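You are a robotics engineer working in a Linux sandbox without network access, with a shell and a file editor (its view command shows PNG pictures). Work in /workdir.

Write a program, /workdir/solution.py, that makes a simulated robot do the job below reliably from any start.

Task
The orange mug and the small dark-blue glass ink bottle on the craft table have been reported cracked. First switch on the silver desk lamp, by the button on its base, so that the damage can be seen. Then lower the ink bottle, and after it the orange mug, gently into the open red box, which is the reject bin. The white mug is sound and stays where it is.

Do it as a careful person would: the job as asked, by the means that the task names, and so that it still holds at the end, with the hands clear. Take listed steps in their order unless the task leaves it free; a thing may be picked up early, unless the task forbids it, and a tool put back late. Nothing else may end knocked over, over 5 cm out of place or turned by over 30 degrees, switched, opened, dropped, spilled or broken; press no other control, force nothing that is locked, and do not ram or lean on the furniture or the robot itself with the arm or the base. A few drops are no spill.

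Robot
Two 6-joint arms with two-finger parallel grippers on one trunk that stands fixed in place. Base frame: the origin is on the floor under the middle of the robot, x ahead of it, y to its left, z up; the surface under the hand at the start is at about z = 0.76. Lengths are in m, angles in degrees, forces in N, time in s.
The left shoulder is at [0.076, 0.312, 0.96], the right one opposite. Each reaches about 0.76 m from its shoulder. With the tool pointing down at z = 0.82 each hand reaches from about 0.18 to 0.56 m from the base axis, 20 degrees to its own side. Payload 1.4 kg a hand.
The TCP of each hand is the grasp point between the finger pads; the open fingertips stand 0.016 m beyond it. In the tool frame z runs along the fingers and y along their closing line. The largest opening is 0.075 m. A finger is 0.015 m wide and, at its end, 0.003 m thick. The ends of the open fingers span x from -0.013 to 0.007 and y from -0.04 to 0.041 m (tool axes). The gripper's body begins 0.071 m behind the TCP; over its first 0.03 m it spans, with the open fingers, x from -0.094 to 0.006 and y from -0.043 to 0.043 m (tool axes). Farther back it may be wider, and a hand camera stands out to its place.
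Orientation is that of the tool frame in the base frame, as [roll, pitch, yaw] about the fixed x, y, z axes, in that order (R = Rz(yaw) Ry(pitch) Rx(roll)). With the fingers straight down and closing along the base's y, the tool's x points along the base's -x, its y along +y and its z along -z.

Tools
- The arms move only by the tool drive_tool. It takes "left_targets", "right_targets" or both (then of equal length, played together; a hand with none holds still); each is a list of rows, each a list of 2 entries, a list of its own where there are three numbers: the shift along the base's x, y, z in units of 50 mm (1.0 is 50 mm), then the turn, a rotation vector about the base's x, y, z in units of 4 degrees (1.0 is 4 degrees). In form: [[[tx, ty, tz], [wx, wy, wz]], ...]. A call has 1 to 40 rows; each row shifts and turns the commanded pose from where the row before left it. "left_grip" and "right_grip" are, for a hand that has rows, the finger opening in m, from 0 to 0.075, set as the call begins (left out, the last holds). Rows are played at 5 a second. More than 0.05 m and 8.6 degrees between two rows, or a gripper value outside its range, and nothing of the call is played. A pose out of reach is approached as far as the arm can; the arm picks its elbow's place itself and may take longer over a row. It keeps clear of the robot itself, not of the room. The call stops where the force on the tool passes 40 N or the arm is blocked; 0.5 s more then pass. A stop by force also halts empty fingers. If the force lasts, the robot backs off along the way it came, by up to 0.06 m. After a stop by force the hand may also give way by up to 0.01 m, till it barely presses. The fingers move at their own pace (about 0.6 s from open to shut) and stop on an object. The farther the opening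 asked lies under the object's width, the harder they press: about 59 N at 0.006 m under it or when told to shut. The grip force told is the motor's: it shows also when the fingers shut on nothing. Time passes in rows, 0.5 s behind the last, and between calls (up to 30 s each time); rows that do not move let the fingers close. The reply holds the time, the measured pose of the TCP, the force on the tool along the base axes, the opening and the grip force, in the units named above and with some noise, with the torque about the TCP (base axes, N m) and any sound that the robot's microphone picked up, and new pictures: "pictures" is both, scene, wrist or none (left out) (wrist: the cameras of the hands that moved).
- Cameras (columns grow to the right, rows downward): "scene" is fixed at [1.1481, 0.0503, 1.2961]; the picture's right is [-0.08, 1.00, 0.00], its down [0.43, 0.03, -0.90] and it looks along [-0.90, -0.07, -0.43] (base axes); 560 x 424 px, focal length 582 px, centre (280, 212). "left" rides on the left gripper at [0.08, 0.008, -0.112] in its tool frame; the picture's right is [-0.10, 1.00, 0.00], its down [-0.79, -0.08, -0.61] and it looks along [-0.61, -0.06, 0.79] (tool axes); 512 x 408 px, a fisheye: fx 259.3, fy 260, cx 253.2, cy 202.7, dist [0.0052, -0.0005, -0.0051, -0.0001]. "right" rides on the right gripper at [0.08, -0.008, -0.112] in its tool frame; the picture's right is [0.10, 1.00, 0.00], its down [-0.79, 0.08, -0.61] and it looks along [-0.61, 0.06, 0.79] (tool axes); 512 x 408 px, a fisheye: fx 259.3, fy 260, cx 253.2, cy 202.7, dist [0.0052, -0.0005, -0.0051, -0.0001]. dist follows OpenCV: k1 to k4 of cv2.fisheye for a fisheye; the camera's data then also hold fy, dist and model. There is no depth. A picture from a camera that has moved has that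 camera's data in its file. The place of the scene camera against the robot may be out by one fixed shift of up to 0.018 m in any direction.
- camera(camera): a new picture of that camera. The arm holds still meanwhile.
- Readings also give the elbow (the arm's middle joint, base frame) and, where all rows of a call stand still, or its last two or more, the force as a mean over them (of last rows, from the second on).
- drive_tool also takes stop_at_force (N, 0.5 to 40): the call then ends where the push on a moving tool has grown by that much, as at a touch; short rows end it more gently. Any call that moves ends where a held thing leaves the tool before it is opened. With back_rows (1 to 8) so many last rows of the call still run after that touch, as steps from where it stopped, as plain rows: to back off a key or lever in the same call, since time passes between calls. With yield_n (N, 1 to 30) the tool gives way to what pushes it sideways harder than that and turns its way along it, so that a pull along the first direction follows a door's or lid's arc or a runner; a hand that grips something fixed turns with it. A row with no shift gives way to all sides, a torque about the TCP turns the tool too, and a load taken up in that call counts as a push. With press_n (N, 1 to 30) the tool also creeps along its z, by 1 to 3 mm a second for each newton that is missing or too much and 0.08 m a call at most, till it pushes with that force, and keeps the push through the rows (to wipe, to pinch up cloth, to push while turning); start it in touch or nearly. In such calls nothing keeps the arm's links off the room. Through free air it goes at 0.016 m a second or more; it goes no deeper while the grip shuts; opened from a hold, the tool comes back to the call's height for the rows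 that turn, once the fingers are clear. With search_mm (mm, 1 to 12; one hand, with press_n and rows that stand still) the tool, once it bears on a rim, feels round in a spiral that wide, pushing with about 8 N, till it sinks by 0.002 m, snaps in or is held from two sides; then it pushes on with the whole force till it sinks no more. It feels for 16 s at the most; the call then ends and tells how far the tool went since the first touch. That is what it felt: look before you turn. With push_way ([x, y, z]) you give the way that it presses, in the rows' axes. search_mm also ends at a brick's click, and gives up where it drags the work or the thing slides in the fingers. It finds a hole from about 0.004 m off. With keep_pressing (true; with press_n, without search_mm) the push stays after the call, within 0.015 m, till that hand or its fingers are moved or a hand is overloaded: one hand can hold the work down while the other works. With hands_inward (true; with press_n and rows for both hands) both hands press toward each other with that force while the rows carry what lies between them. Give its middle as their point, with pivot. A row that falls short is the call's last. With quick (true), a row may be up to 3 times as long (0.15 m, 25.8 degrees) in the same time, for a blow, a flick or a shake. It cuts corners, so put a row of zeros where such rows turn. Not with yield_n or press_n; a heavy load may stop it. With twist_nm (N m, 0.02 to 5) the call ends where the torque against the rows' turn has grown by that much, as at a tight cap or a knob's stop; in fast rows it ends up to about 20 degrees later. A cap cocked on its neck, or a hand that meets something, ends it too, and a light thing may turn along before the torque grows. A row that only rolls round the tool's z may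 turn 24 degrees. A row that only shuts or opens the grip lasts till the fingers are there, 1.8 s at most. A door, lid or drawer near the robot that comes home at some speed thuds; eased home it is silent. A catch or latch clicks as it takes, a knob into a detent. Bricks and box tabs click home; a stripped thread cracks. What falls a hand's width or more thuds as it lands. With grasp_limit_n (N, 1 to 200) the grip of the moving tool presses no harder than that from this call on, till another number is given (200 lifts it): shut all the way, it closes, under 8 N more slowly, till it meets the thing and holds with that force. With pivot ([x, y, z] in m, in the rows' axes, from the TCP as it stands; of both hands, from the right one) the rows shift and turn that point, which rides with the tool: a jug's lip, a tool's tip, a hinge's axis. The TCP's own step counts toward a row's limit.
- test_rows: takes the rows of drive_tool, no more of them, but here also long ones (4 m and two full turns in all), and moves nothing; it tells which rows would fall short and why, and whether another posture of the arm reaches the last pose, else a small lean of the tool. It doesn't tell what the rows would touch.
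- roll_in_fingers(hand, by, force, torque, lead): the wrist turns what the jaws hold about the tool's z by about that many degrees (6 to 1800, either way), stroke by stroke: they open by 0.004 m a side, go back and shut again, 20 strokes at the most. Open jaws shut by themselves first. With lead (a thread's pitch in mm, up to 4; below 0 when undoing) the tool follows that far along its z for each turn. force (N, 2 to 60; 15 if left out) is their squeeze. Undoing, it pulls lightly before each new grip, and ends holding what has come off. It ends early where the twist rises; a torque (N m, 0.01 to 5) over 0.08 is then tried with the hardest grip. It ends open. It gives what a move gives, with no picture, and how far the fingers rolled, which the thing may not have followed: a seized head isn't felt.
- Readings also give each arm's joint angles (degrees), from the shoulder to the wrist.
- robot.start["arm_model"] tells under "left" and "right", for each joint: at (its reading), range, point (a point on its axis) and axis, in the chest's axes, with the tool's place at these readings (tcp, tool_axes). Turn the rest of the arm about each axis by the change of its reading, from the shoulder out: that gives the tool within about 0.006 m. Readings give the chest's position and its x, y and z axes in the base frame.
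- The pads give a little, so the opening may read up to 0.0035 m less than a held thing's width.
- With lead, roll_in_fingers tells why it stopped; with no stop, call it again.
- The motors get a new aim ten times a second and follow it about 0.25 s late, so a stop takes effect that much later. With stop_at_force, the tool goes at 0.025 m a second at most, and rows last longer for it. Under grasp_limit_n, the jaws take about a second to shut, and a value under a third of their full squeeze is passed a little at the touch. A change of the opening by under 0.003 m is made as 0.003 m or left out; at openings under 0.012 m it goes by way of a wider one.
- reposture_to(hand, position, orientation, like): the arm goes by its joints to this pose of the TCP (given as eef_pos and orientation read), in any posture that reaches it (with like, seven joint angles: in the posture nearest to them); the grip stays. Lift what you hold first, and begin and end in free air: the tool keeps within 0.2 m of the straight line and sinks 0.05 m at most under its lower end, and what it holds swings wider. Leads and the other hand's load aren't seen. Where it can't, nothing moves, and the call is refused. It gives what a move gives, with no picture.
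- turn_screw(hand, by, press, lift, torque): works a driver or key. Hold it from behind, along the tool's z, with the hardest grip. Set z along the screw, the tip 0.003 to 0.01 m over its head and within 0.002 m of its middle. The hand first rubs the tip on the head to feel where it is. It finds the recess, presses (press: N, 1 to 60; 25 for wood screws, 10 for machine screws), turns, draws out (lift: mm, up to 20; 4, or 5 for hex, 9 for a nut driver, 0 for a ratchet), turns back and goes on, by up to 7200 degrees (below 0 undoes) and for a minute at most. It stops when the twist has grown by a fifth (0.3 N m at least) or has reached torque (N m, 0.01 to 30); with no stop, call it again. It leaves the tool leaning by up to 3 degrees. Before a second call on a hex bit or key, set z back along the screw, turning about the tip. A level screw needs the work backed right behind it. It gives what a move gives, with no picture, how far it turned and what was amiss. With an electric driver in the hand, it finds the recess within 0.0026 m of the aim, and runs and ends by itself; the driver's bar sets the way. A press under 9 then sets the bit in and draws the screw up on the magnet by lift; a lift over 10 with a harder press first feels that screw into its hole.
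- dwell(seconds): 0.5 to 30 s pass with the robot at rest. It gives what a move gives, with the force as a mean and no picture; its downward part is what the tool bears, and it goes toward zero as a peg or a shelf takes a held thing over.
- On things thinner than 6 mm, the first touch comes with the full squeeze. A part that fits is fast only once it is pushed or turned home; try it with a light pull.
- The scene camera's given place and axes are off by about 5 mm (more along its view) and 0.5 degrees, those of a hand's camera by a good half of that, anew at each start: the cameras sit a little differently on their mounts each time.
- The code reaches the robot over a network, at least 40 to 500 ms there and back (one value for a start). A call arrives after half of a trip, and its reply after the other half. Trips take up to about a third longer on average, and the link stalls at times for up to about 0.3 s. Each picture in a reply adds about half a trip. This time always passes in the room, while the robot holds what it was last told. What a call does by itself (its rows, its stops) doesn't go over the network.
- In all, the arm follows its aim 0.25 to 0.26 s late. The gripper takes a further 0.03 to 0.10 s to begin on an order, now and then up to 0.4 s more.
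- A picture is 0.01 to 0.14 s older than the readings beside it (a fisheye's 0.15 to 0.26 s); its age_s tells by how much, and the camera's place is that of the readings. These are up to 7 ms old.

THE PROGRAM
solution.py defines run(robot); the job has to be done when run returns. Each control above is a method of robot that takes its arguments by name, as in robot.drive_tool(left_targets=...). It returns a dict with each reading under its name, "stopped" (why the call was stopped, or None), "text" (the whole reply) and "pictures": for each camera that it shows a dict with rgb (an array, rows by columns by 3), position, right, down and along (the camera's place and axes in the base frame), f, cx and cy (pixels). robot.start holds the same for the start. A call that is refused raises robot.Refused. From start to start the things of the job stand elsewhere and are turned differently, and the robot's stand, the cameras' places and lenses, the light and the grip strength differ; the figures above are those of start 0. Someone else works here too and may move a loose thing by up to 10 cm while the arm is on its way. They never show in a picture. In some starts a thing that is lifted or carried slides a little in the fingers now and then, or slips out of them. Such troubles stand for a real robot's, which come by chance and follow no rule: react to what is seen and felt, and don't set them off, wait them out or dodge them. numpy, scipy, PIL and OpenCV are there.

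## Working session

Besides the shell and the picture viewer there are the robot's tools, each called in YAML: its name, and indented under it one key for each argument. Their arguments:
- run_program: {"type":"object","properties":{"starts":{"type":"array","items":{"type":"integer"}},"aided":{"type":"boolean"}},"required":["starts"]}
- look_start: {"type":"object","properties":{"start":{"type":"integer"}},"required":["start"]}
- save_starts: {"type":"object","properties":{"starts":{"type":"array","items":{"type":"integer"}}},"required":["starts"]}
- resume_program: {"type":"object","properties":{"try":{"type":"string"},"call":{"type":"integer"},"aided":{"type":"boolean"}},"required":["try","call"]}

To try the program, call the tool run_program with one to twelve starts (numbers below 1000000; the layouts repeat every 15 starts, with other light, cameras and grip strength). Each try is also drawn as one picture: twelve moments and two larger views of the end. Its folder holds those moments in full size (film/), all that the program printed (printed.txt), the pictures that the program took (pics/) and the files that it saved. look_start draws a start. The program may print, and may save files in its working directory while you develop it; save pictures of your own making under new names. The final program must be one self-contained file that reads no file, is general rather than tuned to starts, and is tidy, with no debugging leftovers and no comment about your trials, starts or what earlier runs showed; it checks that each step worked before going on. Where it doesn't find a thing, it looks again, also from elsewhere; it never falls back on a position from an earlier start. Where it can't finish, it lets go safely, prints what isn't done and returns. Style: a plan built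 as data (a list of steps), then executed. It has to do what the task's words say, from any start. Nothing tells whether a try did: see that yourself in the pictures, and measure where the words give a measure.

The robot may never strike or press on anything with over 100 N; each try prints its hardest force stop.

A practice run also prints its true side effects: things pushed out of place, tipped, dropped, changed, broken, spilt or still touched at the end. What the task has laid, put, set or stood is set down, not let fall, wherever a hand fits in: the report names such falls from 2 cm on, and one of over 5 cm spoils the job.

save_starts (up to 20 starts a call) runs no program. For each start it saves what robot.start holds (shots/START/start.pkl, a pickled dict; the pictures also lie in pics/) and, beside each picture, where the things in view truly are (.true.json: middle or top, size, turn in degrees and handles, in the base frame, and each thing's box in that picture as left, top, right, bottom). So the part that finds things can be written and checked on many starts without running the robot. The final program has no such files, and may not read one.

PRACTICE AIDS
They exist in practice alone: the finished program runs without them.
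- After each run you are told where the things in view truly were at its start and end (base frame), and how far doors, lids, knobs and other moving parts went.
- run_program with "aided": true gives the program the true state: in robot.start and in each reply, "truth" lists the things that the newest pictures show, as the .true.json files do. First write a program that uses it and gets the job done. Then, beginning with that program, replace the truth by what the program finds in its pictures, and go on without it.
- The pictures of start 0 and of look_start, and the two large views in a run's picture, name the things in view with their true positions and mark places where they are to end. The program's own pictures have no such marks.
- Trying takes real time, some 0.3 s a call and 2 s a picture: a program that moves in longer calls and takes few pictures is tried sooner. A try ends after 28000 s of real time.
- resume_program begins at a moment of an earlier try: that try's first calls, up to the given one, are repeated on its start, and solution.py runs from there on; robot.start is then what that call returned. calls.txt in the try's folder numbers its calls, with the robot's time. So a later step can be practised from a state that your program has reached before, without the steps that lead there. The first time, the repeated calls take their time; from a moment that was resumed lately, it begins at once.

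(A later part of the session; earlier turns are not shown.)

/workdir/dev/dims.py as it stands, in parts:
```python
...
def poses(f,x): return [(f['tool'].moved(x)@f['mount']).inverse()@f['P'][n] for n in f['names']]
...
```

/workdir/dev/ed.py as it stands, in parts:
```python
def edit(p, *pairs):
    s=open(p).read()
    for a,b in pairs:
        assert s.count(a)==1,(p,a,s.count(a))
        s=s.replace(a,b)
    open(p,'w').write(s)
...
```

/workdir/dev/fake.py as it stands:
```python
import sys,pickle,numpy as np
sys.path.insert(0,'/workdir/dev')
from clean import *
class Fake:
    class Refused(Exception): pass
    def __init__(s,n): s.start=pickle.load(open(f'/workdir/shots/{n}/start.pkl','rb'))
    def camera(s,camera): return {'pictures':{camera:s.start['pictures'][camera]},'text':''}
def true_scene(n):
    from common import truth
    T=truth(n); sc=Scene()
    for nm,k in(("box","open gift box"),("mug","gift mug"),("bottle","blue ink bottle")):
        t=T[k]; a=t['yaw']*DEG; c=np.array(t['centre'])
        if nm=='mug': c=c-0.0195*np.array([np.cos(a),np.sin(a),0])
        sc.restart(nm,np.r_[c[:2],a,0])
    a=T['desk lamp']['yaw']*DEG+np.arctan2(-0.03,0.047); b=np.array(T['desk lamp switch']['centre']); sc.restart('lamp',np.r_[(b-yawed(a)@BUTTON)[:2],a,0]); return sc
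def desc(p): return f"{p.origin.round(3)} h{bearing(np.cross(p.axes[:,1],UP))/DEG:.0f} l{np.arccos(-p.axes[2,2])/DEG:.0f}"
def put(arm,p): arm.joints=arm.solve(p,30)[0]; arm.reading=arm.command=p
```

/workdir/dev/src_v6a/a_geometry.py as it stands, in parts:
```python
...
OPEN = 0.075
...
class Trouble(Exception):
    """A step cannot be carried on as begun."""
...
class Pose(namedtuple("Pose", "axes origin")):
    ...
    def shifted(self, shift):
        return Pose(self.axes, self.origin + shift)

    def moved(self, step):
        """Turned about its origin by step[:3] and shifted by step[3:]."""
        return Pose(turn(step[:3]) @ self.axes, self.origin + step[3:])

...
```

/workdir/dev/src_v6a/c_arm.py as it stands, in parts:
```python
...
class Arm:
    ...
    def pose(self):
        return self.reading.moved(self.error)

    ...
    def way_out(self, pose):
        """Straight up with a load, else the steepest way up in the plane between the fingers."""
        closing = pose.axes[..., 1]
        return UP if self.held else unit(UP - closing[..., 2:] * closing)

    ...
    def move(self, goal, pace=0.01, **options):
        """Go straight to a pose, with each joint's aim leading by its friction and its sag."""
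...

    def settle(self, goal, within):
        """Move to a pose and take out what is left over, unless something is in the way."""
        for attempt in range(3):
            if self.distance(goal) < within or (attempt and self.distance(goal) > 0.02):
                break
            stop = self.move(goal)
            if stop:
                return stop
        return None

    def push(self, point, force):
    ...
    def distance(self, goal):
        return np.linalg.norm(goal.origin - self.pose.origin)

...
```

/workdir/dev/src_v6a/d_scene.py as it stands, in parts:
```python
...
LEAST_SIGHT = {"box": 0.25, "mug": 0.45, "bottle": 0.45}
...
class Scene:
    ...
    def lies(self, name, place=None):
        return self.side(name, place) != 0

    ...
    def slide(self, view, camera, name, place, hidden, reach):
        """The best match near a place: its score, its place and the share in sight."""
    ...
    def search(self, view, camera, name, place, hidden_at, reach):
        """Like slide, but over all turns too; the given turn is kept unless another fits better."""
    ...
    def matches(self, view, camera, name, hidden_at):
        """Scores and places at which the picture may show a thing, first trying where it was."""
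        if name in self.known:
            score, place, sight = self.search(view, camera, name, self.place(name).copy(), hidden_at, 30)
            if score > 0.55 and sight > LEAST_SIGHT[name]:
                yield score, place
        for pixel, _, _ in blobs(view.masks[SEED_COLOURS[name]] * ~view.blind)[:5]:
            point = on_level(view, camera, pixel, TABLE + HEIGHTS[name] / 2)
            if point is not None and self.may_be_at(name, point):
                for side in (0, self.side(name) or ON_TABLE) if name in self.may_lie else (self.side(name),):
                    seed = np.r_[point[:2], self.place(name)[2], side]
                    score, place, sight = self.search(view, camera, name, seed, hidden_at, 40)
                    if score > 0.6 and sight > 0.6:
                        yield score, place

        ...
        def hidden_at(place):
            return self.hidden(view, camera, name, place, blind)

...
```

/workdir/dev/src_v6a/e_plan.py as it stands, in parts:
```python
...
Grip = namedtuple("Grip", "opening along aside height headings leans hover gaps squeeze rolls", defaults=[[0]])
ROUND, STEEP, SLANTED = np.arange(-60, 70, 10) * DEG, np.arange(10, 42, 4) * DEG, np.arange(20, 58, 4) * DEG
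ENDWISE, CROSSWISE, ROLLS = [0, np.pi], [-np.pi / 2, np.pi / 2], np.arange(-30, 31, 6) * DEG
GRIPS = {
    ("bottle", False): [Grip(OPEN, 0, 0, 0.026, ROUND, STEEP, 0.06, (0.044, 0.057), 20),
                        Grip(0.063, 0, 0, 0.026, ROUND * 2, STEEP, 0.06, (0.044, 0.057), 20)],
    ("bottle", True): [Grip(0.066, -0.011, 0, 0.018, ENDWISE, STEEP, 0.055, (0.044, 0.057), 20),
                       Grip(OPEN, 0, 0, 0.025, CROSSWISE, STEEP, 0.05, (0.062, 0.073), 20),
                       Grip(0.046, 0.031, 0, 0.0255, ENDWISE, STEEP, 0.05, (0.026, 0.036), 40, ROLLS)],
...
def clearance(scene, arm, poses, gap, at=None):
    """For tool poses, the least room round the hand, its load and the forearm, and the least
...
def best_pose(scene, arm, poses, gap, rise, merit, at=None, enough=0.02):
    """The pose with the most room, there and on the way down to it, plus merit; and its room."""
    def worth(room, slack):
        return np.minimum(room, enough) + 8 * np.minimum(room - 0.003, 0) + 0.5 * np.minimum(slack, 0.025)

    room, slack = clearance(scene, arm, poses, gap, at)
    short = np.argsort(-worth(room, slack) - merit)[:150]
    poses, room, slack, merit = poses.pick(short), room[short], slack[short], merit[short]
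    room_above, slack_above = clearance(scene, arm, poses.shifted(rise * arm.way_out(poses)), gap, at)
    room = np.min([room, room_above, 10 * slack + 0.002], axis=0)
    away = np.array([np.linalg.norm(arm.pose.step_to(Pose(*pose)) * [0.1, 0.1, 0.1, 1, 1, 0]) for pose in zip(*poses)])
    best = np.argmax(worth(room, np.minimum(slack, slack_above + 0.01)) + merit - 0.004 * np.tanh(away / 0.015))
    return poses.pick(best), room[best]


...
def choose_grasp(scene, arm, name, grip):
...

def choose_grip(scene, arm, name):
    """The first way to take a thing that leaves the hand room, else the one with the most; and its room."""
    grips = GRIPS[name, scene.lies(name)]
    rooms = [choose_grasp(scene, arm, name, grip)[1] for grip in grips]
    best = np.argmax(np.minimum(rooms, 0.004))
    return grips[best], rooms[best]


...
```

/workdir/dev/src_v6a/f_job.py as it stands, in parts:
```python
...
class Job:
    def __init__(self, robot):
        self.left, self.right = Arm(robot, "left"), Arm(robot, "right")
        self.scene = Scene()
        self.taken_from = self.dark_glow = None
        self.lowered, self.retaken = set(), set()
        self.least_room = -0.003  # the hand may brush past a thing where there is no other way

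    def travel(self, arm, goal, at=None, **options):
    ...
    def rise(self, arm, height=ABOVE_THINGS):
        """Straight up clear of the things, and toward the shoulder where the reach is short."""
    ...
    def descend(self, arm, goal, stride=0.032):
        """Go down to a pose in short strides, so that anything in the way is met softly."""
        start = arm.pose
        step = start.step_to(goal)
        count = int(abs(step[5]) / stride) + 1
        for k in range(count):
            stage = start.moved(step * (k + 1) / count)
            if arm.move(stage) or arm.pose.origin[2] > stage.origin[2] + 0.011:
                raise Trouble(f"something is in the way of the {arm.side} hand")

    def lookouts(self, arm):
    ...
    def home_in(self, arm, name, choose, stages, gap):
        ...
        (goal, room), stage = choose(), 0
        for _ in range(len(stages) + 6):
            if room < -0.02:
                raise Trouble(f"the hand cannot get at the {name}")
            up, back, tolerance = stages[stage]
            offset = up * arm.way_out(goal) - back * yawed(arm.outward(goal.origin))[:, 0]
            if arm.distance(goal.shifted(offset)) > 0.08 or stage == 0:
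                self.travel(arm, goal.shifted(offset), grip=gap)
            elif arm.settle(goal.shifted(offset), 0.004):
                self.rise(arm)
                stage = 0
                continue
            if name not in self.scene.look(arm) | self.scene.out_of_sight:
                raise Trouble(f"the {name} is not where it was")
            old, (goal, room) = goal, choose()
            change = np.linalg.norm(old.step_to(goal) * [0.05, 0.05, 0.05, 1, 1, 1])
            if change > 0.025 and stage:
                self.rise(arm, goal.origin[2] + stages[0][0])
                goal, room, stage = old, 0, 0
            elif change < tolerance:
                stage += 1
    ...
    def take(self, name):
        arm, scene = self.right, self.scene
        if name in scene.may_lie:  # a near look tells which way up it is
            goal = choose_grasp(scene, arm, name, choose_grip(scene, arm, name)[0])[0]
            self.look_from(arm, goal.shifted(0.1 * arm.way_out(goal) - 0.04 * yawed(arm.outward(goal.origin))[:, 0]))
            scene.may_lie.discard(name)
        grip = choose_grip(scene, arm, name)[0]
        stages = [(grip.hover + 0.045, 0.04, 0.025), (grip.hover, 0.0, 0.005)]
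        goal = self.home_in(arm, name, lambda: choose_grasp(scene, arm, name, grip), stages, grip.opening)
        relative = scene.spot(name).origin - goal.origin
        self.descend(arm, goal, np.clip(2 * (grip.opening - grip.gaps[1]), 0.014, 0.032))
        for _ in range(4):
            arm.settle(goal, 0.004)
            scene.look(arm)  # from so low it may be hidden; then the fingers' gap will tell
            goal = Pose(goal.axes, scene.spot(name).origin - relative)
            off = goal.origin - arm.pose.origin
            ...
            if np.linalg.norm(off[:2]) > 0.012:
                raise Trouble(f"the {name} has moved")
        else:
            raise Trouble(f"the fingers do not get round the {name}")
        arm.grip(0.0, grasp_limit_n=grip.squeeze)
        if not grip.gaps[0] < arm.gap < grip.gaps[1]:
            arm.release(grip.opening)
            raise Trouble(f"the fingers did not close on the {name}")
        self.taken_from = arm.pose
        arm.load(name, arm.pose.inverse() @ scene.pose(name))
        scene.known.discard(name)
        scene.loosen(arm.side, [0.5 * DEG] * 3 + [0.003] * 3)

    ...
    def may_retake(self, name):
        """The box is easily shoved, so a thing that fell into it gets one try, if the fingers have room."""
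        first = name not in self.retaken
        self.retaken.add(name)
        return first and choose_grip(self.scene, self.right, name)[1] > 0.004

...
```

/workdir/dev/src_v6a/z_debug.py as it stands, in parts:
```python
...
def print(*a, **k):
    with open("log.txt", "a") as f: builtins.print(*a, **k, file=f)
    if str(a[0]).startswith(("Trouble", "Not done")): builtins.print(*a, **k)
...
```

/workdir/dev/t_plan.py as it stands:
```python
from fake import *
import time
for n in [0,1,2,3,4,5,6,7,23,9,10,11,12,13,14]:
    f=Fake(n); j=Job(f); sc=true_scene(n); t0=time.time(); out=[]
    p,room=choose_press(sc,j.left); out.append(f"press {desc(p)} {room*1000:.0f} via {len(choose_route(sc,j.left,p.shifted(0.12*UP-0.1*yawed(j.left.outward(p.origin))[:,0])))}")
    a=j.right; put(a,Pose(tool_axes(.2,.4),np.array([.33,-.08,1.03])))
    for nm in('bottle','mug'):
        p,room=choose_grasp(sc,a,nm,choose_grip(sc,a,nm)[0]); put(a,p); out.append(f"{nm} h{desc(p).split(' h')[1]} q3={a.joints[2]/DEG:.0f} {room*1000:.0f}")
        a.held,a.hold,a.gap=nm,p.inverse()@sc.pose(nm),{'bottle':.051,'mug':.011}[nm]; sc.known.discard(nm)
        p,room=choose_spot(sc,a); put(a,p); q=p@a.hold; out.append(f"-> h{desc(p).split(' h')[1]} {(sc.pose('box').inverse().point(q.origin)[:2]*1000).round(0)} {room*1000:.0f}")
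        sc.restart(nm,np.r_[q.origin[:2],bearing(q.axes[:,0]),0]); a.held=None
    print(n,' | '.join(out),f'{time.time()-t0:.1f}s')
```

```bash
cd /workdir && python3 - <<'E'
import re,glob,collections
rows=[]
for f in glob.glob('runs/0[12]*/log.txt')+glob.glob('runs/03*/log.txt'):
    tr=False
    for l in open(f):
        tr|=l.startswith('Trouble')
        m=re.search(r'#(\d+) t=\S+ (\w) move<settle<(\w+) at .*? off \[\s*(\S+)\s+(\S+)\s+(\S+?)\s*\]',l)
        if m and not tr: rows.append((float(m[6]),f.split('/')[1],m[1],m[2],m[3]))
rows.sort(reverse=True); print(len(rows)); print(*rows[:16],sep='\n')
E
cd dev; OMP_NUM_THREADS=1 timeout 550 python3 t_plan5.py | cut -c1-110
```

```text
592
(46.2, '032_start335', '7', 'r', 'home_in')
(45.4, '032_start335', '10', 'r', 'home_in')
(45.2, '032_start335', '13', 'r', 'home_in')
(44.9, '032_start335', '16', 'r', 'home_in')
(6.7, '030_start304', '57', 'r', 'home_in')
(6.1, '029_start307', '39', 'r', 'home_in')
(5.6, '024_start315', '40', 'r', 'home_in')
(5.5, '022_start321', '35', 'r', 'home_in')
(5.5, '014_start201', '63', 'r', 'home_in')
(5.2, '029_start307', '61', 'r', 'take')
(5.1, '014_start210', '67', 'r', 'home_in')
(5.1, '014_start207', '64', 'r', 'home_in')
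(5.0, '024_start321', '35', 'r', 'home_in')
(4.8, '036_start375', '73', 'r', 'home_in')
(4.8, '030_start304', '34', 'r', 'home_in')
(4.7, '025_start301', '14', 'l', 'home_in')
60 ok [56 60 60] >3 [46 60 60] [[-6.0, -0.0, 4.0, 10.0], [10.0, 11.0, 11.0, 12.0], [4.0, 8.0, 11.0, 11.0]] [35
0 0 -4 12 13 g2 [   -6. -3824.    -4.] [41. 18. 47.  3.] [0.477 0.095 0.789] h47 l38 | [ 0.465 -0.099  0.793] 
0 1 8 14 10 g1 [-17.   8.   1.] [ 57. -32. -64.   3.] [0.471 0.025 0.791] h26 l18 | [ 0.42  -0.125  0.797] h-7
0 2 -6 10 11 g0 [ -6. -26. -16.] [55. 27. 15.  3.] [0.457 0.082 0.783] h15 l26 | [ 0.446 -0.109  0.787] h23 l2
1 2 19 14 13 g1 [ 3. 19. 19.] [ 36.  -6. -60.   3.] [0.399 0.001 0.79 ] h30 l26 | [ 0.385 -0.216  0.796] h-4 l
2 0 14 12 8 g1 [-14.  14.  14.] [ 50.   1. -73.   3.] [ 0.363 -0.041  0.79 ] h17 l30 | [ 0.338 -0.236  0.794] 
2 2 -0 13 4 g0 [-0. -5. -5.] [ 54.  -1. -39.   3.] [ 0.359 -0.029  0.782] h-39 l38 | [ 0.293 -0.218  0.786] h5
3 2 6 13 13 g1 [-1.  6.  7.] [39. 12. 78.  3.] [0.403 0.073 0.791] h-12 l18 | [ 0.307 -0.18   0.797] h3 l6
4 1 5 14 13 g1 [1. 5. 3.] [ 58. -27. -27.   3.] [0.475 0.027 0.79 ] h63 l26 | [ 0.415 -0.178  0.796] h43 l14
4 2 15 14 13 g1 [-3.676e+03  1.500e+01  2.000e+00] [ 68. -20. -54.   3.] [0.482 0.035 0.79 ] h36 l26 | [ 0.415
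4 3 5 13 13 g1 [ 1.  5. 13.] [ 36. -20. -67.   3.] [0.451 0.037 0.792] h23 l14 | [ 0.416 -0.176  0.797] h33 l2
5 0 -0 13 13 g1 [-3. -0. -7.] [ 56.   5. -44.   3.] [ 0.37  -0.041  0.789] h46 l38 | [ 0.339 -0.173  0.794] h3
5 1 1 13 13 g1 [ 1.  1. -2.] [33. 20. 53.  3.] [ 0.357 -0.024  0.792] h143 l10 | [ 0.256 -0.17   0.796] h3 l10
5 2 -0 13 13 g1 [-1. -0. -2.] [ 48. -16. -34.   3.] [ 0.364 -0.062  0.789] h56 l38 | [ 0.339 -0.173  0.794] h3
23 0 12 12 11 g1 [-9. 12.  0.] [ 67. -29. -30.   3.] [0.433 0.024 0.79 ] h60 l30 | [ 0.401 -0.089  0.794] h37 
23 2 8 13 11 g2 [ 3. -2.  8.] [34. -7. 15.  3.] [0.427 0.059 0.79 ] h15 l34 | [ 0.36  -0.081  0.794] h37 l36
9 3 14 14 13 g1 [-11.  14.   3.] [ 64. -22. -53.   3.] [ 0.429 -0.016  0.791] h37 l22 | [ 0.381 -0.16   0.796]
10 0 12 14 13 g1 [-14.  12.   5.] [ 58. -13. -57.   3.] [0.422 0.043 0.79 ] h33 l26 | [ 0.305 -0.14   0.796] h
10 3 22 14 13 g1 [-5. 22. 17.] [ 43. -11. -64.   3.] [0.406 0.046 0.79 ] h26 l26 | [ 0.305 -0.14   0.796] h-10
11 2 4 14 16 g1 [-9.  4.  2.] [34. 12. 58.  3.] [ 0.398 -0.025  0.791] h-32 l18 | [ 0.394 -0.28   0.797] h15 l
11 3 20 12 11 g1 [-16.  20.   5.] [ 31.  -8. -81.   3.] [ 0.394 -0.049  0.789] h9 l34 | [ 0.461 -0.242  0.793]
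12 0 -4 11 5 g0 [ -4. -12.  -5.] [34. 14. 20.  3.] [0.436 0.068 0.782] h20 l38 | [ 0.456 -0.171  0.786] h35 l4
12 1 3 11 15 g2 [  -20. -2431.     3.] [38.  8. 49.  3.] [0.472 0.086 0.789] h49 l47 | [ 0.469 -0.172  0.793] 
12 2 -3 12 14 g2 [   -4. -1852.    -3.] [28. 23. 35.  3.] [0.466 0.097 0.789] h35 l38 | [ 0.467 -0.171  0.793]
12 3 5 12 15 g2 [-14. -15.   5.] [32.  8. 52.  3.] [0.465 0.088 0.79 ] h52 l35 | [ 0.469 -0.171  0.794] h55 l3
13 0 -1 13 15 g2 [-5. -1. -1.] [23. 26. 54.  3.] [0.407 0.055 0.79 ] h54 l34 | [ 0.419 -0.126  0.794] h-9 l36
13 2 1 14 12 g1 [-18.   1.  -1.] [ 31. -10. -70.   3.] [ 0.395 -0.002  0.79 ] h20 l26 | [ 0.368 -0.142  0.796]
13 3 7 13 12 g1 [-13.   7.   4.] [29. 14. 73.  3.] [0.393 0.026 0.791] h-17 l18 | [ 0.364 -0.156  0.797] h-9 l
14 0 1 12 16 g2 [-1. -2.  1.] [41. -5. 42.  3.] [ 0.427 -0.028  0.79 ] h42 l41 | [ 0.379 -0.232  0.794] h22 l4
```

```bash
cd /workdir && python3 - <<'E'
import sys; sys.path.insert(0,'dev')
from ed import *
edit('src/e_plan.py',
('''                       Grip(OPEN, 0, 0, 0.025, CROSSWISE,''','''                       Grip(0.066, -0.026, 0, 0.02, ENDWISE, STEEP, 0.055, (0.044, 0.057), 40),
                       Grip(OPEN, 0, 0, 0.025, CROSSWISE,'''),
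('''    room_above, slack_above = clearance(scene, arm, poses.shifted(rise * arm.way_out(poses)), gap, at)
    room = np.min([room, room_above, 10 * slack + 0.002], axis=0)
''','''    for share in (0.25, 0.5, 0.75, 1):
        room_above, slack_above = clearance(scene, arm, poses.shifted(share * rise * arm.way_out(poses)), gap, at)
        room = np.min([room, room_above, 10 * slack + 0.002], axis=0)
'''))
E
./build.sh; cd dev; export OMP_NUM_THREADS=1; timeout 550 python3 t_plan5.py | cut -c1-140
```

```text
1561 solution.py
60 ok [59 60 60] >3 [51 60 60] [[-4.0, 1.0, 5.0, 11.0], [10.0, 11.0, 11.0, 12.0], [4.0, 6.0, 10.0, 11.0]] [28 13 15  4]
0 0 -4 12 12 g3 [   -6.    -5. -3824.    -4.] [41. 18. 47.  3.] [0.477 0.095 0.789] h47 l38 | [ 0.465 -0.099  0.793] h3 l40
0 1 8 14 11 g2 [-17. -16.   8.   1.] [ 57. -32. -64.   3.] [0.471 0.025 0.791] h26 l18 | [ 0.42  -0.125  0.797] h-7 l6
0 2 -2 12 8 g1 [ -6.  -2. -26. -16.] [55. 27. 15.  3.] [0.442 0.078 0.784] h15 l38 | [ 0.459 -0.106  0.788] h13 l40
1 2 19 14 11 g2 [ 3.  4. 19. 19.] [ 36.  -6. -60.   3.] [0.399 0.001 0.79 ] h30 l26 | [ 0.385 -0.216  0.796] h-4 l14
2 0 14 12 7 g2 [-14. -10.  14.  14.] [ 50.   1. -73.   3.] [ 0.363 -0.041  0.79 ] h17 l30 | [ 0.338 -0.236  0.794] h17 l30
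2 2 4 10 6 g1 [-0.  4. -5. -5.] [ 54.  -1. -39.   3.] [ 0.358 -0.028  0.787] h141 l10 | [ 0.308 -0.213  0.791] h7 l16
3 0 14 12 6 g1 [ 4. 14. -3. -4.] [67. 13. 19.  3.] [0.405 0.062 0.784] h19 l38 | [ 0.347 -0.146  0.788] h13 l40
3 2 6 13 11 g2 [-1. -0.  6.  7.] [39. 12. 78.  3.] [0.403 0.073 0.791] h-12 l18 | [ 0.307 -0.18   0.797] h3 l6
4 1 14 12 11 g1 [ 1. 14.  5.  3.] [ 58. -27. -27.   3.] [0.447 0.049 0.784] h-27 l38 | [ 0.468 -0.18   0.788] h23 l40
4 2 15 14 11 g2 [-3.676e+03 -3.766e+03  1.500e+01  2.000e+00] [ 68. -20. -54.   3.] [0.482 0.035 0.79 ] h36 l26 | [ 0.415 -0.178  0.796] h43
4 3 5 13 11 g2 [ 1.  1.  5. 13.] [ 36. -20. -67.   3.] [0.451 0.037 0.792] h23 l14 | [ 0.416 -0.176  0.797] h33 l2
5 0 1 11 11 g1 [-3.  1. -0. -7.] [ 56.   5. -44.   3.] [ 0.361 -0.021  0.787] h136 l14 | [ 0.316 -0.199  0.791] h33 l18
5 1 1 13 11 g2 [ 1. -0.  1. -2.] [33. 20. 53.  3.] [ 0.357 -0.024  0.792] h143 l10 | [ 0.256 -0.17   0.796] h3 l10
5 2 3 12 10 g1 [-1.  3. -0. -2.] [ 48. -16. -34.   3.] [ 0.34  -0.037  0.784] h-34 l38 | [ 0.335 -0.185  0.788] h73 l40
23 0 12 12 11 g2 [-9.  2. 12. -1.] [ 67. -29. -30.   3.] [0.433 0.024 0.79 ] h60 l30 | [ 0.401 -0.089  0.794] h37 l30
23 2 4 13 6 g1 [ 3.  4. -2.  8.] [34. -7. 15.  3.] [0.374 0.045 0.787] h15 l10 | [ 0.332 -0.114  0.791] h37 l16
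9 3 14 14 11 g2 [-11.  -7.  14.   4.] [ 64. -22. -53.   3.] [ 0.429 -0.016  0.791] h37 l22 | [ 0.381 -0.16   0.796] h-21 l10
10 0 12 14 11 g2 [-14. -12.  12.   5.] [ 58. -13. -57.   3.] [0.422 0.043 0.79 ] h33 l26 | [ 0.305 -0.14   0.796] h-10 l14
10 2 8 11 11 g1 [ 2.  8. -4. -8.] [50.  2. 49.  3.] [0.398 0.038 0.786] h49 l22 | [ 0.326 -0.132  0.79 ] h20 l25
10 3 22 14 11 g2 [-5. -6. 22. 17.] [ 43. -11. -64.   3.] [0.406 0.046 0.79 ] h26 l26 | [ 0.305 -0.14   0.796] h-10 l14
11 2 4 14 15 g2 [-9. -0.  4.  2.] [34. 12. 58.  3.] [ 0.398 -0.025  0.791] h-32 l18 | [ 0.394 -0.28   0.797] h15 l6
11 3 20 12 11 g2 [-16. -10.  20.   5.] [ 31.  -8. -81.   3.] [ 0.394 -0.049  0.789] h9 l34 | [ 0.461 -0.242  0.793] h25 l34
12 0 11 12 6 g1 [ -4.  11. -12.  -5.] [34. 14. 20.  3.] [0.422 0.063 0.784] h20 l38 | [ 0.458 -0.172  0.788] h35 l40
12 1 3 11 14 g3 [  -20.   -12. -2431.     3.] [38.  8. 49.  3.] [0.472 0.086 0.789] h49 l47 | [ 0.469 -0.172  0.793] h55 l47
12 2 4 12 6 g1 [   -4.     4. -1852.    -3.] [28. 23. 35.  3.] [0.42  0.064 0.784] h35 l38 | [ 0.458 -0.172  0.788] h35 l40
12 3 5 12 14 g3 [-14.  -8. -15.   5.] [32.  8. 52.  3.] [0.465 0.088 0.79 ] h52 l35 | [ 0.469 -0.171  0.794] h55 l35
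13 0 1 12 10 g1 [-5.  1. -1. -1.] [23. 26. 54.  3.] [0.374 0.008 0.784] h54 l38 | [ 0.41  -0.131  0.788] h1 l40
13 2 1 14 11 g2 [-18.  -9.   1.  -1.] [ 31. -10. -70.   3.] [ 0.395 -0.002  0.79 ] h20 l26 | [ 0.368 -0.142  0.796] h-19 l14
13 3 7 13 11 g2 [-13. -10.   7.   4.] [29. 14. 73.  3.] [0.393 0.026 0.791] h-17 l18 | [ 0.364 -0.156  0.797] h-9 l6
14 0 1 12 18 g3 [-1. -1. -2.  1.] [41. -5. 42.  3.] [ 0.427 -0.028  0.79 ] h42 l41 | [ 0.379 -0.232  0.794] h22 l41
14 1 12 13 11 g1 [  4.  12. -10.  -3.] [39. 26.  5.  3.] [ 0.376 -0.017  0.785] h5 l30 | [ 0.355 -0.231  0.789] h12 l32
14 2 11 12 10 g1 [ 2. 11.  1. -2.] [ 36.  -6. -23.   3.] [ 0.375 -0.032  0.784] h-23 l38 | [ 0.369 -0.227  0.788] h2 l40
```

```bash
cd /workdir/dev; export OMP_NUM_THREADS=1; timeout 550 python3 t_plan.py > /tmp/p2.txt; diff /tmp/p1.txt /tmp/p2.txt | cut -c1-260 | head -40; wc /tmp/p2.txt; cat t_room.py
```

```text
1,15c1,15
< 0 press [0.448 0.232 0.8  ] h-41 l40 21 via 1 | bottle h-4 l14 q3=56 20 | -> h-7 l14 [ 42. -14.] 13 | mug h34 l36 q3=55 17 | -> h-47 l36 [-28.  14.] 15 0.9s
< 1 press [0.397 0.181 0.8  ] h-37 l40 22 via 1 | bottle h46 l22 q3=102 22 | -> h-4 l22 [35. -7.] 13 | mug h40 l20 q3=50 18 | -> h-34 l20 [-35. -35.] 11 0.9s
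< 2 press [0.347 0.132 0.8  ] h-39 l40 22 via 2 | bottle h16 l14 q3=112 20 | -> h37 l14 [ 14. -42.] 13 | mug h34 l20 q3=85 18 | -> h7 l20 [-28.  28.] 17 1.5s
< 3 press [0.398 0.232 0.8  ] h-41 l40 21 via 2 | bottle h52 l22 q3=90 26 | -> h-7 l22 [35. -7.] 15 | mug h34 l20 q3=62 29 | -> h33 l20 [-35. -21.] 11 1.5s
< 4 press [0.448 0.232 0.8  ] h-41 l40 21 via 1 | bottle h46 l22 q3=77 22 | -> h43 l22 [35.  7.] 15 | mug h30 l36 q3=49 14 | -> h23 l36 [-35.  -7.] 11 0.9s
< 5 press [0.347 0.132 0.8  ] h-39 l40 22 via 2 | bottle h96 l14 q3=110 20 | -> h93 l14 [ 14. -42.] 13 | mug h34 l20 q3=85 18 | -> h23 l20 [-28.  28.] 16 1.4s
< 6 press [0.447 0.131 0.8  ] h-33 l40 20 via 1 | bottle h34 l18 q3=95 20 | -> h22 l18 [14. 42.] 12 | mug h29 l24 q3=54 18 | -> h-8 l24 [  0. -28.] 11 0.9s
< 7 press [0.497 0.181 0.8  ] h-37 l40 22 via 1 | bottle h34 l18 q3=67 20 | -> h55 l18 [ 42. -14.] 12 | mug h24 l40 q3=51 13 | -> h15 l40 [-28. -35.] 11 0.8s
< 23 press [0.397 0.233 0.8  ] h-41 l40 22 via 1 | bottle h82 l14 q3=75 21 | -> h27 l14 [ 42. -14.] 13 | mug h40 l28 q3=52 17 | -> h-3 l28 [-28. -28.] 12 0.8s
< 9 press [0.397 0.181 0.8  ] h-37 l40 22 via 2 | bottle h46 l22 q3=102 21 | -> h-21 l22 [-35.   7.] 13 | mug h40 l20 q3=50 18 | -> h-51 l20 [35. 21.] 11 1.4s
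< 10 press [0.398 0.232 0.8  ] h-41 l40 21 via 1 | bottle h32 l18 q3=83 21 | -> h80 l18 [ 14. -42.] 12 | mug h40 l28 q3=52 17 | -> h50 l28 [-21.  28.] 18 0.9s
< 11 press [0.397 0.132 0.8  ] h-39 l40 22 via 1 | bottle h0 l14 q3=100 20 | -> h15 l14 [14. 42.] 13 | mug h19 l20 q3=83 19 | -> h-5 l20 [ 35. -35.] 11 0.9s
< 12 press [0.448 0.232 0.8  ] h-41 l40 21 via 1 | bottle h6 l30 q3=83 21 | -> h35 l30 [ 28. -21.] 12 | mug h44 l24 q3=56 20 | -> h-5 l24 [-28.  28.] 14 0.9s
< 13 press [0.397 0.181 0.8  ] h-37 l40 22 via 2 | bottle h-4 l10 q3=84 11 | -> h-19 l10 [-14. -42.] 14 | mug h34 l20 q3=72 18 | -> h51 l20 [35. 14.] 11 1.5s
< 14 press [0.397 0.132 0.8  ] h-39 l40 22 via 1 | bottle h90 l14 q3=99 20 | -> h22 l14 [14. 42.] 13 | mug h34 l20 q3=67 18 | -> h-8 l20 [ 35. -28.] 11 0.8s
---
> 0 press [0.448 0.232 0.8  ] h-41 l40 21 via 1 | bottle h-4 l14 q3=56 20 | -> h-7 l14 [ 42. -14.] 13 | mug h34 l36 q3=55 17 | -> h-47 l36 [-28.  14.] 15 1.3s
> 1 press [0.397 0.181 0.8  ] h-37 l40 22 via 1 | bottle h46 l22 q3=102 22 | -> h-4 l22 [35. -7.] 13 | mug h40 l20 q3=50 18 | -> h-34 l20 [-35. -35.] 11 1.2s
> 2 press [0.347 0.132 0.8  ] h-39 l40 22 via 2 | bottle h16 l14 q3=112 20 | -> h37 l14 [ 14. -42.] 13 | mug h34 l20 q3=85 18 | -> h7 l20 [-28.  28.] 17 1.7s
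> 3 press [0.398 0.232 0.8  ] h-41 l40 21 via 2 | bottle h52 l22 q3=90 26 | -> h-7 l22 [35. -7.] 15 | mug h34 l20 q3=62 29 | -> h33 l20 [-35. -21.] 11 1.8s
> 4 press [0.448 0.232 0.8  ] h-41 l40 21 via 1 | bottle h46 l22 q3=77 22 | -> h43 l22 [35.  7.] 15 | mug h30 l36 q3=49 14 | -> h23 l36 [-35.  -7.] 11 1.2s
> 5 press [0.347 0.132 0.8  ] h-39 l40 22 via 2 | bottle h96 l14 q3=110 20 | -> h93 l14 [ 14. -42.] 13 | mug h34 l20 q3=85 18 | -> h23 l20 [-28.  28.] 16 1.8s
> 6 press [0.447 0.131 0.8  ] h-33 l40 20 via 1 | bottle h34 l18 q3=95 20 | -> h22 l18 [14. 42.] 12 | mug h29 l24 q3=54 18 | -> h-8 l24 [  0. -28.] 11 1.2s
> 7 press [0.497 0.181 0.8  ] h-37 l40 22 via 1 | bottle h34 l18 q3=67 20 | -> h55 l18 [ 42. -14.] 12 | mug h24 l40 q3=51 13 | -> h15 l40 [-28. -35.] 11 1.2s
> 23 press [0.397 0.233 0.8  ] h-41 l40 22 via 1 | bottle h82 l14 q3=75 21 | -> h27 l14 [ 42. -14.] 13 | mug h40 l28 q3=52 17 | -> h-3 l28 [-28. -28.] 12 1.2s
> 9 press [0.397 0.181 0.8  ] h-37 l40 22 via 2 | bottle h46 l22 q3=102 21 | -> h-21 l22 [-35.   7.] 13 | mug h40 l20 q3=50 18 | -> h-51 l20 [35. 21.] 11 1.8s
> 10 press [0.398 0.232 0.8  ] h-41 l40 21 via 1 | bottle h32 l18 q3=83 21 | -> h80 l18 [ 14. -42.] 12 | mug h40 l28 q3=52 17 | -> h50 l28 [-21.  28.] 18 1.2s
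> 11 press [0.397 0.132 0.8  ] h-39 l40 22 via 1 | bottle h0 l14 q3=100 20 | -> h15 l14 [14. 42.] 13 | mug h19 l20 q3=83 19 | -> h-5 l20 [ 35. -35.] 11 1.2s
> 12 press [0.448 0.232 0.8  ] h-41 l40 21 via 1 | bottle h6 l30 q3=83 21 | -> h35 l30 [ 28. -21.] 12 | mug h44 l24 q3=56 20 | -> h-5 l24 [-28.  28.] 14 1.1s
> 13 press [0.397 0.181 0.8  ] h-37 l40 22 via 2 | bottle h-4 l10 q3=84 11 | -> h-19 l10 [-14. -42.] 14 | mug h34 l20 q3=72 18 | -> h51 l20 [35. 14.] 11 1.8s
> 14 press [0.397 0.132 0.8  ] h-39 l40 22 via 1 | bottle h90 l14 q3=99 20 | -> h22 l14 [14. 42.] 13 | mug h34 l20 q3=67 18 | -> h-8 l20 [ 35. -28.] 11 1.2s
  15  580 2337 /tmp/p2.txt
from replay import *
sc,arm,d=load(sys.argv[1]); sc.look(arm,**d['k']); name=sys.argv[2]
grip=choose_grip(sc,arm,name)[0]; goal,room=choose_grasp(sc,arm,name,grip)
for up in (0,grip.hover):
    p=goal.shifted(up*arm.way_out(goal)); ps=Pose(p.axes[None],p.origin[None])
    j,m=arm.solve(Pose(turn(-arm.error[:3]) @ ps.axes, ps.origin - arm.error[3:]))
    print(up,clearance(sc,arm,ps,grip.opening,name),(j/DEG).round(0),m)
print((arm.limits/DEG).round(0), sc.place(name), goal.origin, goal.axes[:,1])
for n in list(sc.known):
    s2=copy.deepcopy(sc); s2.known={n}; print(n,clearance(s2,arm,Pose(goal.axes[None],goal.origin[None]),grip.opening,name)[0])
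```

```bash
cd /workdir && python3 - <<'E'
import sys; sys.path.insert(0,'dev')
from ed import *
edit('src/c_arm.py',
('''    def settle(self, goal, within):
        """Move to a pose and take out what is left over, unless something is in the way."""
        for attempt in range(3):
            if self.distance(goal) < within or (attempt and self.distance(goal) > 0.02):
                break
            stop = self.move(goal)
            if stop:
                return stop
        return None
''','''    def feel_to(self, goal):
        """A short move among the things: a hand that is stopped or stays too high has met one."""
        if self.move(goal) or self.pose.origin[2] > goal.origin[2] + 0.011:
            raise Trouble(f"something is in the way of the {self.side} hand")

    def settle(self, goal, within):
        """Move to a pose and take out what is left over."""
        for attempt in range(3):
            if self.distance(goal) < within or (attempt and self.distance(goal) > 0.02):
                break
            self.feel_to(goal)
'''))
edit('src/f_job.py',
('''            stage = start.moved(step * (k + 1) / count)
            if arm.move(stage) or arm.pose.origin[2] > stage.origin[2] + 0.011:
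                raise Trouble(f"something is in the way of the {arm.side} hand")
''','''            arm.feel_to(start.moved(step * (k + 1) / count))
'''),
('''            elif arm.settle(goal.shifted(offset), 0.004):
                self.rise(arm)
                stage = 0
                continue
''','''            else:
                arm.settle(goal.shifted(offset), 0.004)
'''))
E
grep -n "settle\|OUT_OF_REACH" src/*.py; grep -h "move<settle" runs/0[123]*/log.txt | grep -c "out of reach"; grep "move<settle" runs/0[123]*/log.txt | grep -i "reach\|stopp\|force\|block" | cut -c1-230 | head; cat src/y_sabotage.py
```

```text
src/c_arm.py:5:OUT_OF_REACH = "hand out of reach"
src/c_arm.py:99:            stop = reply["stopped"] or (OUT_OF_REACH if OUT_OF_REACH in reply["text"] else None)
src/c_arm.py:158:    def settle(self, goal, within):
src/c_arm.py:177:        """A solid thing keeps its width in the fingers, while a pinched wall may settle."""
src/f_job.py:30:            if stop and stop != OUT_OF_REACH:
src/f_job.py:107:                arm.settle(goal.shifted(offset), 0.004)
src/f_job.py:164:        arm.settle(goal.shifted(0.008 * UP), 0.003)
src/f_job.py:208:            arm.settle(goal, 0.004)
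src/f_job.py:298:        arm.settle(goal.shifted(0.018 * UP), 0.005)
src/y_sabotage.py:77:        arm.move(ps[0]); arm.settle(ps[0], 0.003); arm.move(ps[1], 0.024); self.rise(arm)
25
runs/024_start319/log.txt:#107 t=201.9 r move<settle<home_in at [ 0.461 -0.13   0.917] off [-15.8  -5.9  16.9] 2.6deg gap 0.0682 sq 49.9 F [-10.5, -3.1, -4.5] q3 41 sag [-0.8 -0.9  0. ] foot 113.6 hand out of reach right hand out 
runs/024_start319/log.txt:#110 t=205.4 r move<settle<home_in at [ 0.457 -0.126  0.93 ] off [-20.4  -2.6  29.4] 3.6deg gap 0.0682 sq 49.8 F [-3.1, -0.6, -4.2] q3 42 sag [-0.8 -0.9  0. ] foot 125.3 hand out of reach right hand out o
runs/024_start319/log.txt:#113 t=208.9 r move<settle<home_in at [ 0.46  -0.126  0.938] off [-17.5  -1.7  37.5] 4.9deg gap 0.0682 sq 50.9 F [-2.0, -0.3, -2.6] q3 41 sag [-0.8 -0.9  0. ] foot 132.6 hand out of reach right hand out o
runs/024_start319/log.txt:#116 t=212.8 r move<settle<home_in at [ 0.457 -0.127  0.936] off [-20.1  -3.3  35.9] 4.7deg gap 0.0682 sq 50.4 F [-3.4, -1.3, -3.9] q3 43 sag [-0.8 -0.9  0. ] foot 131.1 hand out of reach right hand out o
runs/024_start319/log.txt:#120 t=217.2 r move<settle<home_in at [ 0.461 -0.125  0.942] off [-16.2  -1.3  42. ] 6.3deg gap 0.0682 sq 50.7 F [1.4, 1.0, -2.8] q3 41 sag [-0.8 -0.9  0. ] foot 136.2 hand out of reach right hand out of 
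runs/024_start319/log.txt:#123 t=221.0 r move<settle<home_in at [ 0.462 -0.122  0.949] off [-14.5   1.2  49.4] 7.4deg gap 0.0682 sq 50.4 F [-6.4, -2.9, -4.7] q3 39 sag [-0.8 -0.9  0. ] foot 143.0 hand out of reach right hand out o
runs/024_start319/log.txt:#126 t=224.7 r move<settle<home_in at [ 0.458 -0.126  0.942] off [-19.1  -2.7  41.5] 5.7deg gap 0.0682 sq 50.7 F [-6.3, -1.3, -4.8] q3 42 sag [-0.8 -0.9  0. ] foot 136.1 hand out of reach right hand out o
runs/024_start319/log.txt:#129 t=228.2 r move<settle<home_in at [ 0.461 -0.125  0.946] off [-15.7  -1.   45.2] 6.8deg gap 0.0682 sq 50.2 F [-3.1, -1.1, -2.6] q3 41 sag [-0.8 -0.9  0. ] foot 139.1 hand out of reach right hand out o
runs/024_start319/log.txt:#133 t=233.0 r move<settle<home_in at [ 0.465 -0.125  0.945] off [-12.3  -1.6  44.8] 7.1deg gap 0.0682 sq 50.6 F [0.6, -0.9, -2.0] q3 39 sag [-0.8 -0.9  0. ] foot 138.7 hand out of reach right hand out of
runs/024_start319/log.txt:#136 t=236.7 r move<settle<home_in at [ 0.462 -0.126  0.941] off [-14.6  -2.6  41.2] 6.0deg gap 0.0682 sq 50.8 F [-5.8, -1.0, -4.2] q3 40 sag [-0.8 -0.9  0. ] foot 135.8 hand out of reach right hand out o


# ---- sabotage hooks (development only)
_SAB = dict(mode=SABOTAGE, done=False)
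_lift0, _lower0, _home0 = Job.lift, Job.lower_into_box, Job.home_in
def _rng(job):
    return np.random.default_rng(int(abs(np.sum(job.right.robot.start["right_eef_pos"]) + np.sum(job.right.robot.start["right_force"]) + np.sum(job.right.robot.start["left_force"])) * 1e4))
def _drop(job, tilt, height, shift=np.zeros(3)):
    arm = job.right; _SAB["done"] = True
    name = arm.held
    print(f"SABOTAGE drop {name} tilt {np.round(tilt / DEG)} height {height:.3f}")
    goal = arm.pose.moved(np.r_[tilt, shift])
    foot = (goal @ arm.hold).points(load_balls(name)[:, :3])[:, 2].min() - TABLE
    arm.move(goal); arm.move(goal.shifted((height - foot) * UP))
    arm.held = None; arm.drive([], grip=min(OPEN, arm.gap + 0.015), pause=3)
    arm.move(arm.pose.shifted(0.07 * UP)); arm.held = name
    arm.drive([], grip=0.0, pause=5)
def _lift(self, height=CARRY_HEIGHT):
    _lift0(self, height); arm = self.right; mode = _SAB["mode"].split()
    if not _SAB["done"] and mode[0] == "drop" and arm.held == mode[1]:
        r = _rng(self); _drop(self, np.r_[r.normal(size=2) * 6 * DEG, 0], r.uniform(0.04, 0.11))
_rise0 = Job.rise
def _rise(self, arm, height=ABOVE_THINGS):
    import sys
    _rise0(self, arm, height); mode = _SAB["mode"].split()
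    if mode[0] == "slack" and arm.held and arm.held in mode[1:] and arm.held not in _SAB and sys._getframe(1).f_code.co_name in ("pick_up", "lift"):
        r = _rng(self); r.uniform(size=len(arm.held)); h = r.uniform(0.045, 0.1)
        if arm.pose.origin[2] - self.taken_from.origin[2] > h - 0.012 or sys._getframe(1).f_code.co_name == "lift":
            _SAB[arm.held] = True; name, arm.held = arm.held, None
            print(f"SABOTAGE slack {name} at {arm.pose.origin[2] - self.taken_from.origin[2]:.3f}")
            arm.drive([], grip=max(0.0125, arm.gap + 0.004), pause=1)
            arm.drive([], grip=0.0, pause=4, grasp_limit_n=GRIPS[name, False][0].squeeze); arm.held = name
            arm.drive([], pause=1)
Job.rise = _rise
def _pick(self, _p=Job.pick_up):
    _p(self); mode = _SAB["mode"].split(); arm = self.right; name = arm.held
    if mode[0] == "fell" and name in mode[1:] and not _SAB.get("lay" + name) and not self.scene.lies(name) and _SAB.get("n" + name, 0) < 4:
        _SAB["n" + name] = _SAB.get("n" + name, 0) + 1; r = _rng(self); r.uniform(size=len(name) + 5 * _SAB["n" + name])
        print(f"SABOTAGE fell {name}")
        if name == "bottle":
            a = r.uniform(-np.pi, np.pi); goal = arm.pose.moved(np.r_[yawed(a)[:, 0] * 14 * DEG, 0.02, 0, 0]); arm.move(goal); arm.move(goal.shifted((0.045 - self.foot_height()) * UP))
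        else: arm.move(arm.pose.shifted((r.uniform(0.06, 0.1) - self.foot_height()) * UP))
        arm.held = None
        arm.drive([], grip=max(0.0125, arm.gap + 0.004), pause=2)
        arm.drive([], grip=0.0, pause=4, grasp_limit_n=GRIPS[name, False][0].squeeze); arm.held = name
        arm.drive([], pause=1)
def _stand(self, _s=Job.swing_upright):
    _SAB["lay" + self.right.held] = True; _s(self)
Job.pick_up, Job.swing_upright = _pick, _stand
def _descend(self, arm, goal, stride=0.032, _d=Job.descend):
    mode = _SAB["mode"].split()
    if not _SAB["done"] and mode[0] == "inbox" and arm.held == mode[1]:
        r = _rng(self); _drop(self, np.r_[r.normal(size=2) * 10 * DEG, 0], r.uniform(0.085, 0.1))
    _d(self, arm, goal, stride)
def _home(self, arm, name, choose, stages, gap):
    mode = _SAB["mode"].split()
    if mode[0] == "moved" and name not in _SAB and name in self.scene.known:
        _SAB[name] = True; r = _rng(self); r.uniform(size=len(name)); a, d = r.uniform(-np.pi, np.pi), r.uniform(0.04, 0.1)
        print(f"SABOTAGE belief of {name} off by {d * np.cos(a):.3f} {d * np.sin(a):.3f}")
        self.scene.place(name)[:2] += [d * np.cos(a), d * np.sin(a)]
    return _home0(self, arm, name, choose, stages, gap)
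def _take(self, name, _t=Job.take):
    mode = _SAB["mode"].split(); arm, scene = self.right, self.scene
    if not _SAB["done"] and mode[0] == "knock" and name == mode[1]:
        _SAB["done"] = True; r = _rng(self); foot = scene.spot(name).origin
        h, rad, far = {"bottle": (0.06, 0.016, 0.045), "mug": (0.078, 0.035, 0.06)}[name]
        for _ in range(200):
            a = r.uniform(-np.pi, np.pi); way = yawed(a)[:, 0]; axes = tool_axes(arm.outward(foot), 22 * DEG)
            ps = [Pose(axes, foot + way * s + h * UP - axes @ FINGERTIP) for s in (-rad - 0.02, far - rad)]
            room = clearance(scene, arm, stack(ps), 0.0, name)[0].min()
            land = foot + way * (0.06 if name == "bottle" else 0.08) + 0.02 * UP
            free = min(to_thing(n if n != "lamp" else "lamp base", scene.pose(n).inverse().point(land)) for n in scene.known - {name})
            if room > 0.005 and free > 0.04 and land[0] > foot[0] - 0.03: break
        print(f"SABOTAGE knock {name} toward {a / DEG:.0f} room {room:.3f} free {free:.3f}")
        self.travel(arm, ps[0].shifted(0.07 * UP), grip=0.0); scene.look(arm)
        ps = [p.shifted(scene.spot(name).origin - foot) for p in ps]
        arm.move(ps[0]); arm.settle(ps[0], 0.003); arm.move(ps[1], 0.024); self.rise(arm)
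        raise Trouble("knocked")
    _t(self, name)
Job.lift, Job.descend, Job.home_in, Job.take = _lift, _descend, _home, _take
```

```bash
cd /workdir && python3 - <<'E'
import sys; sys.path.insert(0,'dev')
from ed import *
edit('src/d_scene.py',
('''        if name in self.known:
            score, place, sight = self.search(view, camera, name, self.place(name).copy(), hidden_at, 30)
            if score > 0.55 and sight > LEAST_SIGHT[name]:
                yield score, place
''','''        if name in self.known:
            old = self.place(name).copy()
            tries = [self.search(view, camera, name, old, hidden_at, 30)]
            if self.lies(name):  # seen from an end, it fits in many ways
                tries.append(self.slide(view, camera, name, old, hidden_at(old), 10))
            yield from ((score, place) for score, place, sight in tries if score > 0.55 and sight > LEAST_SIGHT[name])
'''),
('''if score > 0.6 and sight > 0.6:''','''if score > 0.6 and sight > 0.55:'''))
edit('src/e_plan.py',
('''def choose_grip(scene, arm, name):
    """The first way to take a thing that leaves the hand room, else the one with the most; and its room."""
    grips = GRIPS[name, scene.lies(name)]
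    rooms = [choose_grasp(scene, arm, name, grip)[1] for grip in grips]
''','''def choose_grip(scene, arm, name, failed):
    """The first way to take a thing that leaves the hand room, else the one with the most; and its room.
    A way counts as tighter for each time that it has failed."""
    grips = GRIPS[name, scene.lies(name)]
    rooms = [choose_grasp(scene, arm, name, grip)[1] - 0.002 * sum(grip is old for old in failed) for grip in grips]
'''))
edit('src/f_job.py',
('''        self.lowered, self.retaken = set(), set()
''','''        self.lowered, self.retaken = set(), set()
        self.failed_grips = []
'''),
('''            goal = choose_grasp(scene, arm, name, choose_grip(scene, arm, name)[0])[0]
''','''            goal = choose_grasp(scene, arm, name, choose_grip(scene, arm, name, self.failed_grips)[0])[0]
'''),
('''        grip = choose_grip(scene, arm, name)[0]
        stages''','''        grip = choose_grip(scene, arm, name, self.failed_grips)[0]
        self.failed_grips.append(grip)  # until it holds
        stages'''),
('''        self.taken_from = arm.pose
''','''        self.taken_from, self.failed_grips = arm.pose, []
'''),
('''choose_grip(self.scene, self.right, name)[1]''','''choose_grip(self.scene, self.right, name, [])[1]'''))
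E
grep -l "choose_grip(sc" dev/*.py | xargs sed -i -E 's/choose_grip\(sc,(a|arm),([^)]*)\)/choose_grip(sc,\1,\2,[])/g'
./build.sh; cd dev;  export OMP_NUM_THREADS=1 && python3 t_sc.py bottle 036_start388:41,51,63,76,78,85,96,98,116,120 2>&1 | grep -v search | cut -c1-150
```

```text
1564 solution.py
      fit moved True met 0.76 tried 37
036_start388 41 (9, -4, 0, 'LIES', -42) true [ 409.  -40. -137.  751.   91.]
      fit moved True met 0.76 tried 29
036_start388 51 (10, -4, 0, 'LIES', -44) true [ 409.  -40. -137.  751.   91.]
036_start388 63 None true [ 409.  -40. -137.  751.   91.]
      fit moved True met 0.87 tried 23
      fit moved True met 0.87 tried 23
036_start388 76 (13, 4, 0, 'LIES', -20) true [ 413.  -24. -119.  752.   90.]
      fit moved True met 0.44 tried 108
      fit moved False met 0.59 tried 94
      fit moved True met 0.64 tried 94
      fit moved True met 0.30 tried 134
      fit moved True met 0.40 tried 110
036_start388 78 (11, 3, 0, 'LIES', -19) true [ 413.  -24. -119.  752.   90.]
      fit moved True met 0.39 tried 108
      fit moved False met 0.59 tried 93
      fit moved True met 0.64 tried 94
      fit moved True met 0.14 tried 131
      fit moved True met 0.41 tried 108
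036_start388 85 (10, 2, 0, 'LIES', -19) true [ 413.  -24. -119.  752.   90.]
      fit moved True met 0.74 tried 42
036_start388 96 (5, -14, 0, 'LIES', -32) true [ 413.  -24. -119.  752.   90.]
      fit moved True met 0.45 tried 91
036_start388 98 (5, -7, 0, 'LIES', -15) true [ 413.  -24. -119.  752.   90.]
      fit moved True met 0.41 tried 107
      fit moved False met 0.66 tried 91
      fit moved True met 0.67 tried 92
      fit moved True met 0.24 tried 129
      fit moved True met 0.41 tried 109
036_start388 116 (9, 1, 0, 'LIES', -20) true [ 413.  -24. -119.  752.   90.]
      fit moved True met 0.47 tried 68
      fit moved False met 0.38 tried 86
      fit moved True met 0.45 tried 87
      fit moved True met 0.49 tried 68
      fit moved True met 0.47 tried 68
036_start388 120 (4, -7, 0, 'LIES', -12) true [ 413.  -24. -119.  752.   90.]
```

```bash
cd /workdir/dev; export OMP_NUM_THREADS=1; timeout 570 python3 t_bot.py b2 b1 '013_*' '02[1-6]_*' '03[14]_*' 2>&1 | cut -c1-1500; grep -n "slipped" -B4 -A3 ../runs/036_start388/log.txt | cut -c1-200; ls ../runs/036_start388 | head -3; sed -n 34,46p ../runs/036_start388/calls.txt | cut -c1-100
```

```text
inbox 0 lies 0 {'ok': 363, 'posture': 1, 'far': 6, 'miss': 8, 'oos': 1}
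inbox 0 lies 1 {'miss': 27, 'ok': 121, 'oos': 31, 'far': 4}
inbox 1 lies 0 {'ok': 286, 'oos': 319, 'far': 4, 'posture': 1}
inbox 1 lies 1 {'ok': 243, 'oos': 163, 'far': 1, 'miss': 3, 'posture': 3}
worse | 022_321:069 ok>far | 034_356:070 miss>far | 034_357:115 ok>far
others lost | 026_306:125 {'mug'}
others gained 2 more oos 0
44-#34 t=64.3 r move<rise<_rise at [0.364 0.007 0.833] off [ 1.1 -0.2  1.5] 0.2deg gap 0.0515 sq 19.7 F [0.1, 0.2, -3.1] q3 96 sag [-0.8 -0.3  0.1] foot 39.0 
45-#35 t=66.3 r move<rise<_rise at [0.364 0.006 0.853] off [-0.1 -0.4  1.2] 0.0deg gap 0.0515 sq 20.0 F [2.0, 2.1, -4.0] q3 94 sag [-0.8 -0.1 -0.1] foot 58.7 
46-#37 t=71.1 r report_slip<drive<_d at [0.367 0.008 0.902]  gap 0.0 sq 34.0 F [-0.3, 0.4, -0.5] q3 87 sag [-0.8 -0.1 -0.2]  
47-#37 t=71.1 r move<rise<_rise at [0.367 0.008 0.902] off [ 3.2  1.7 -2.4] 1.0deg gap 0.0 sq 34.0 F [-0.3, 0.4, -0.5] q3 87 sag [ 0.1 -0.1  0.2]  ?
48:Trouble (lower the ink bottle into the red box): the bottle slipped out of the fingers
49-#38 t=74.9 r move<travel<look_from at [ 0.229 -0.191  1.051] off [-0.8 -1.1  1.4] 0.5deg gap 0.0749 sq 0.0 F [-0.7, 0.6, -2.5] q3 101 sag [ 0.1 -0.1  0.2]  
50-#39   LOOK r err [-3.   0.5  1.2] [ 5. -4. -1.] box(6,1,1) TRULYMOVED bottle [ 39. -50.] -47deg 0.2s
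51-#40 t=78.5 r move<travel<look_from at [ 0.33  -0.079  1.03 ] off [-0.5  0.6 -0.5] 0.4deg gap 0.0749 sq 0.0 F [-2.7, -3.3, -1.4] q3 91 sag [ 0.2 -0.1  0.1]  
calls.txt
film
film.png
34 64.3 s drive_tool
35 66.3 s drive_tool
36 69.6 s drive_tool
37 71.1 s drive_tool
38 74.9 s drive_tool
39 75.4 s camera
40 78.5 s drive_tool
41 78.9 s camera
42 81.9 s drive_tool
43 82.3 s camera
44 86.0 s drive_tool
45 86.4 s camera
46 91.7 s drive_tool
```

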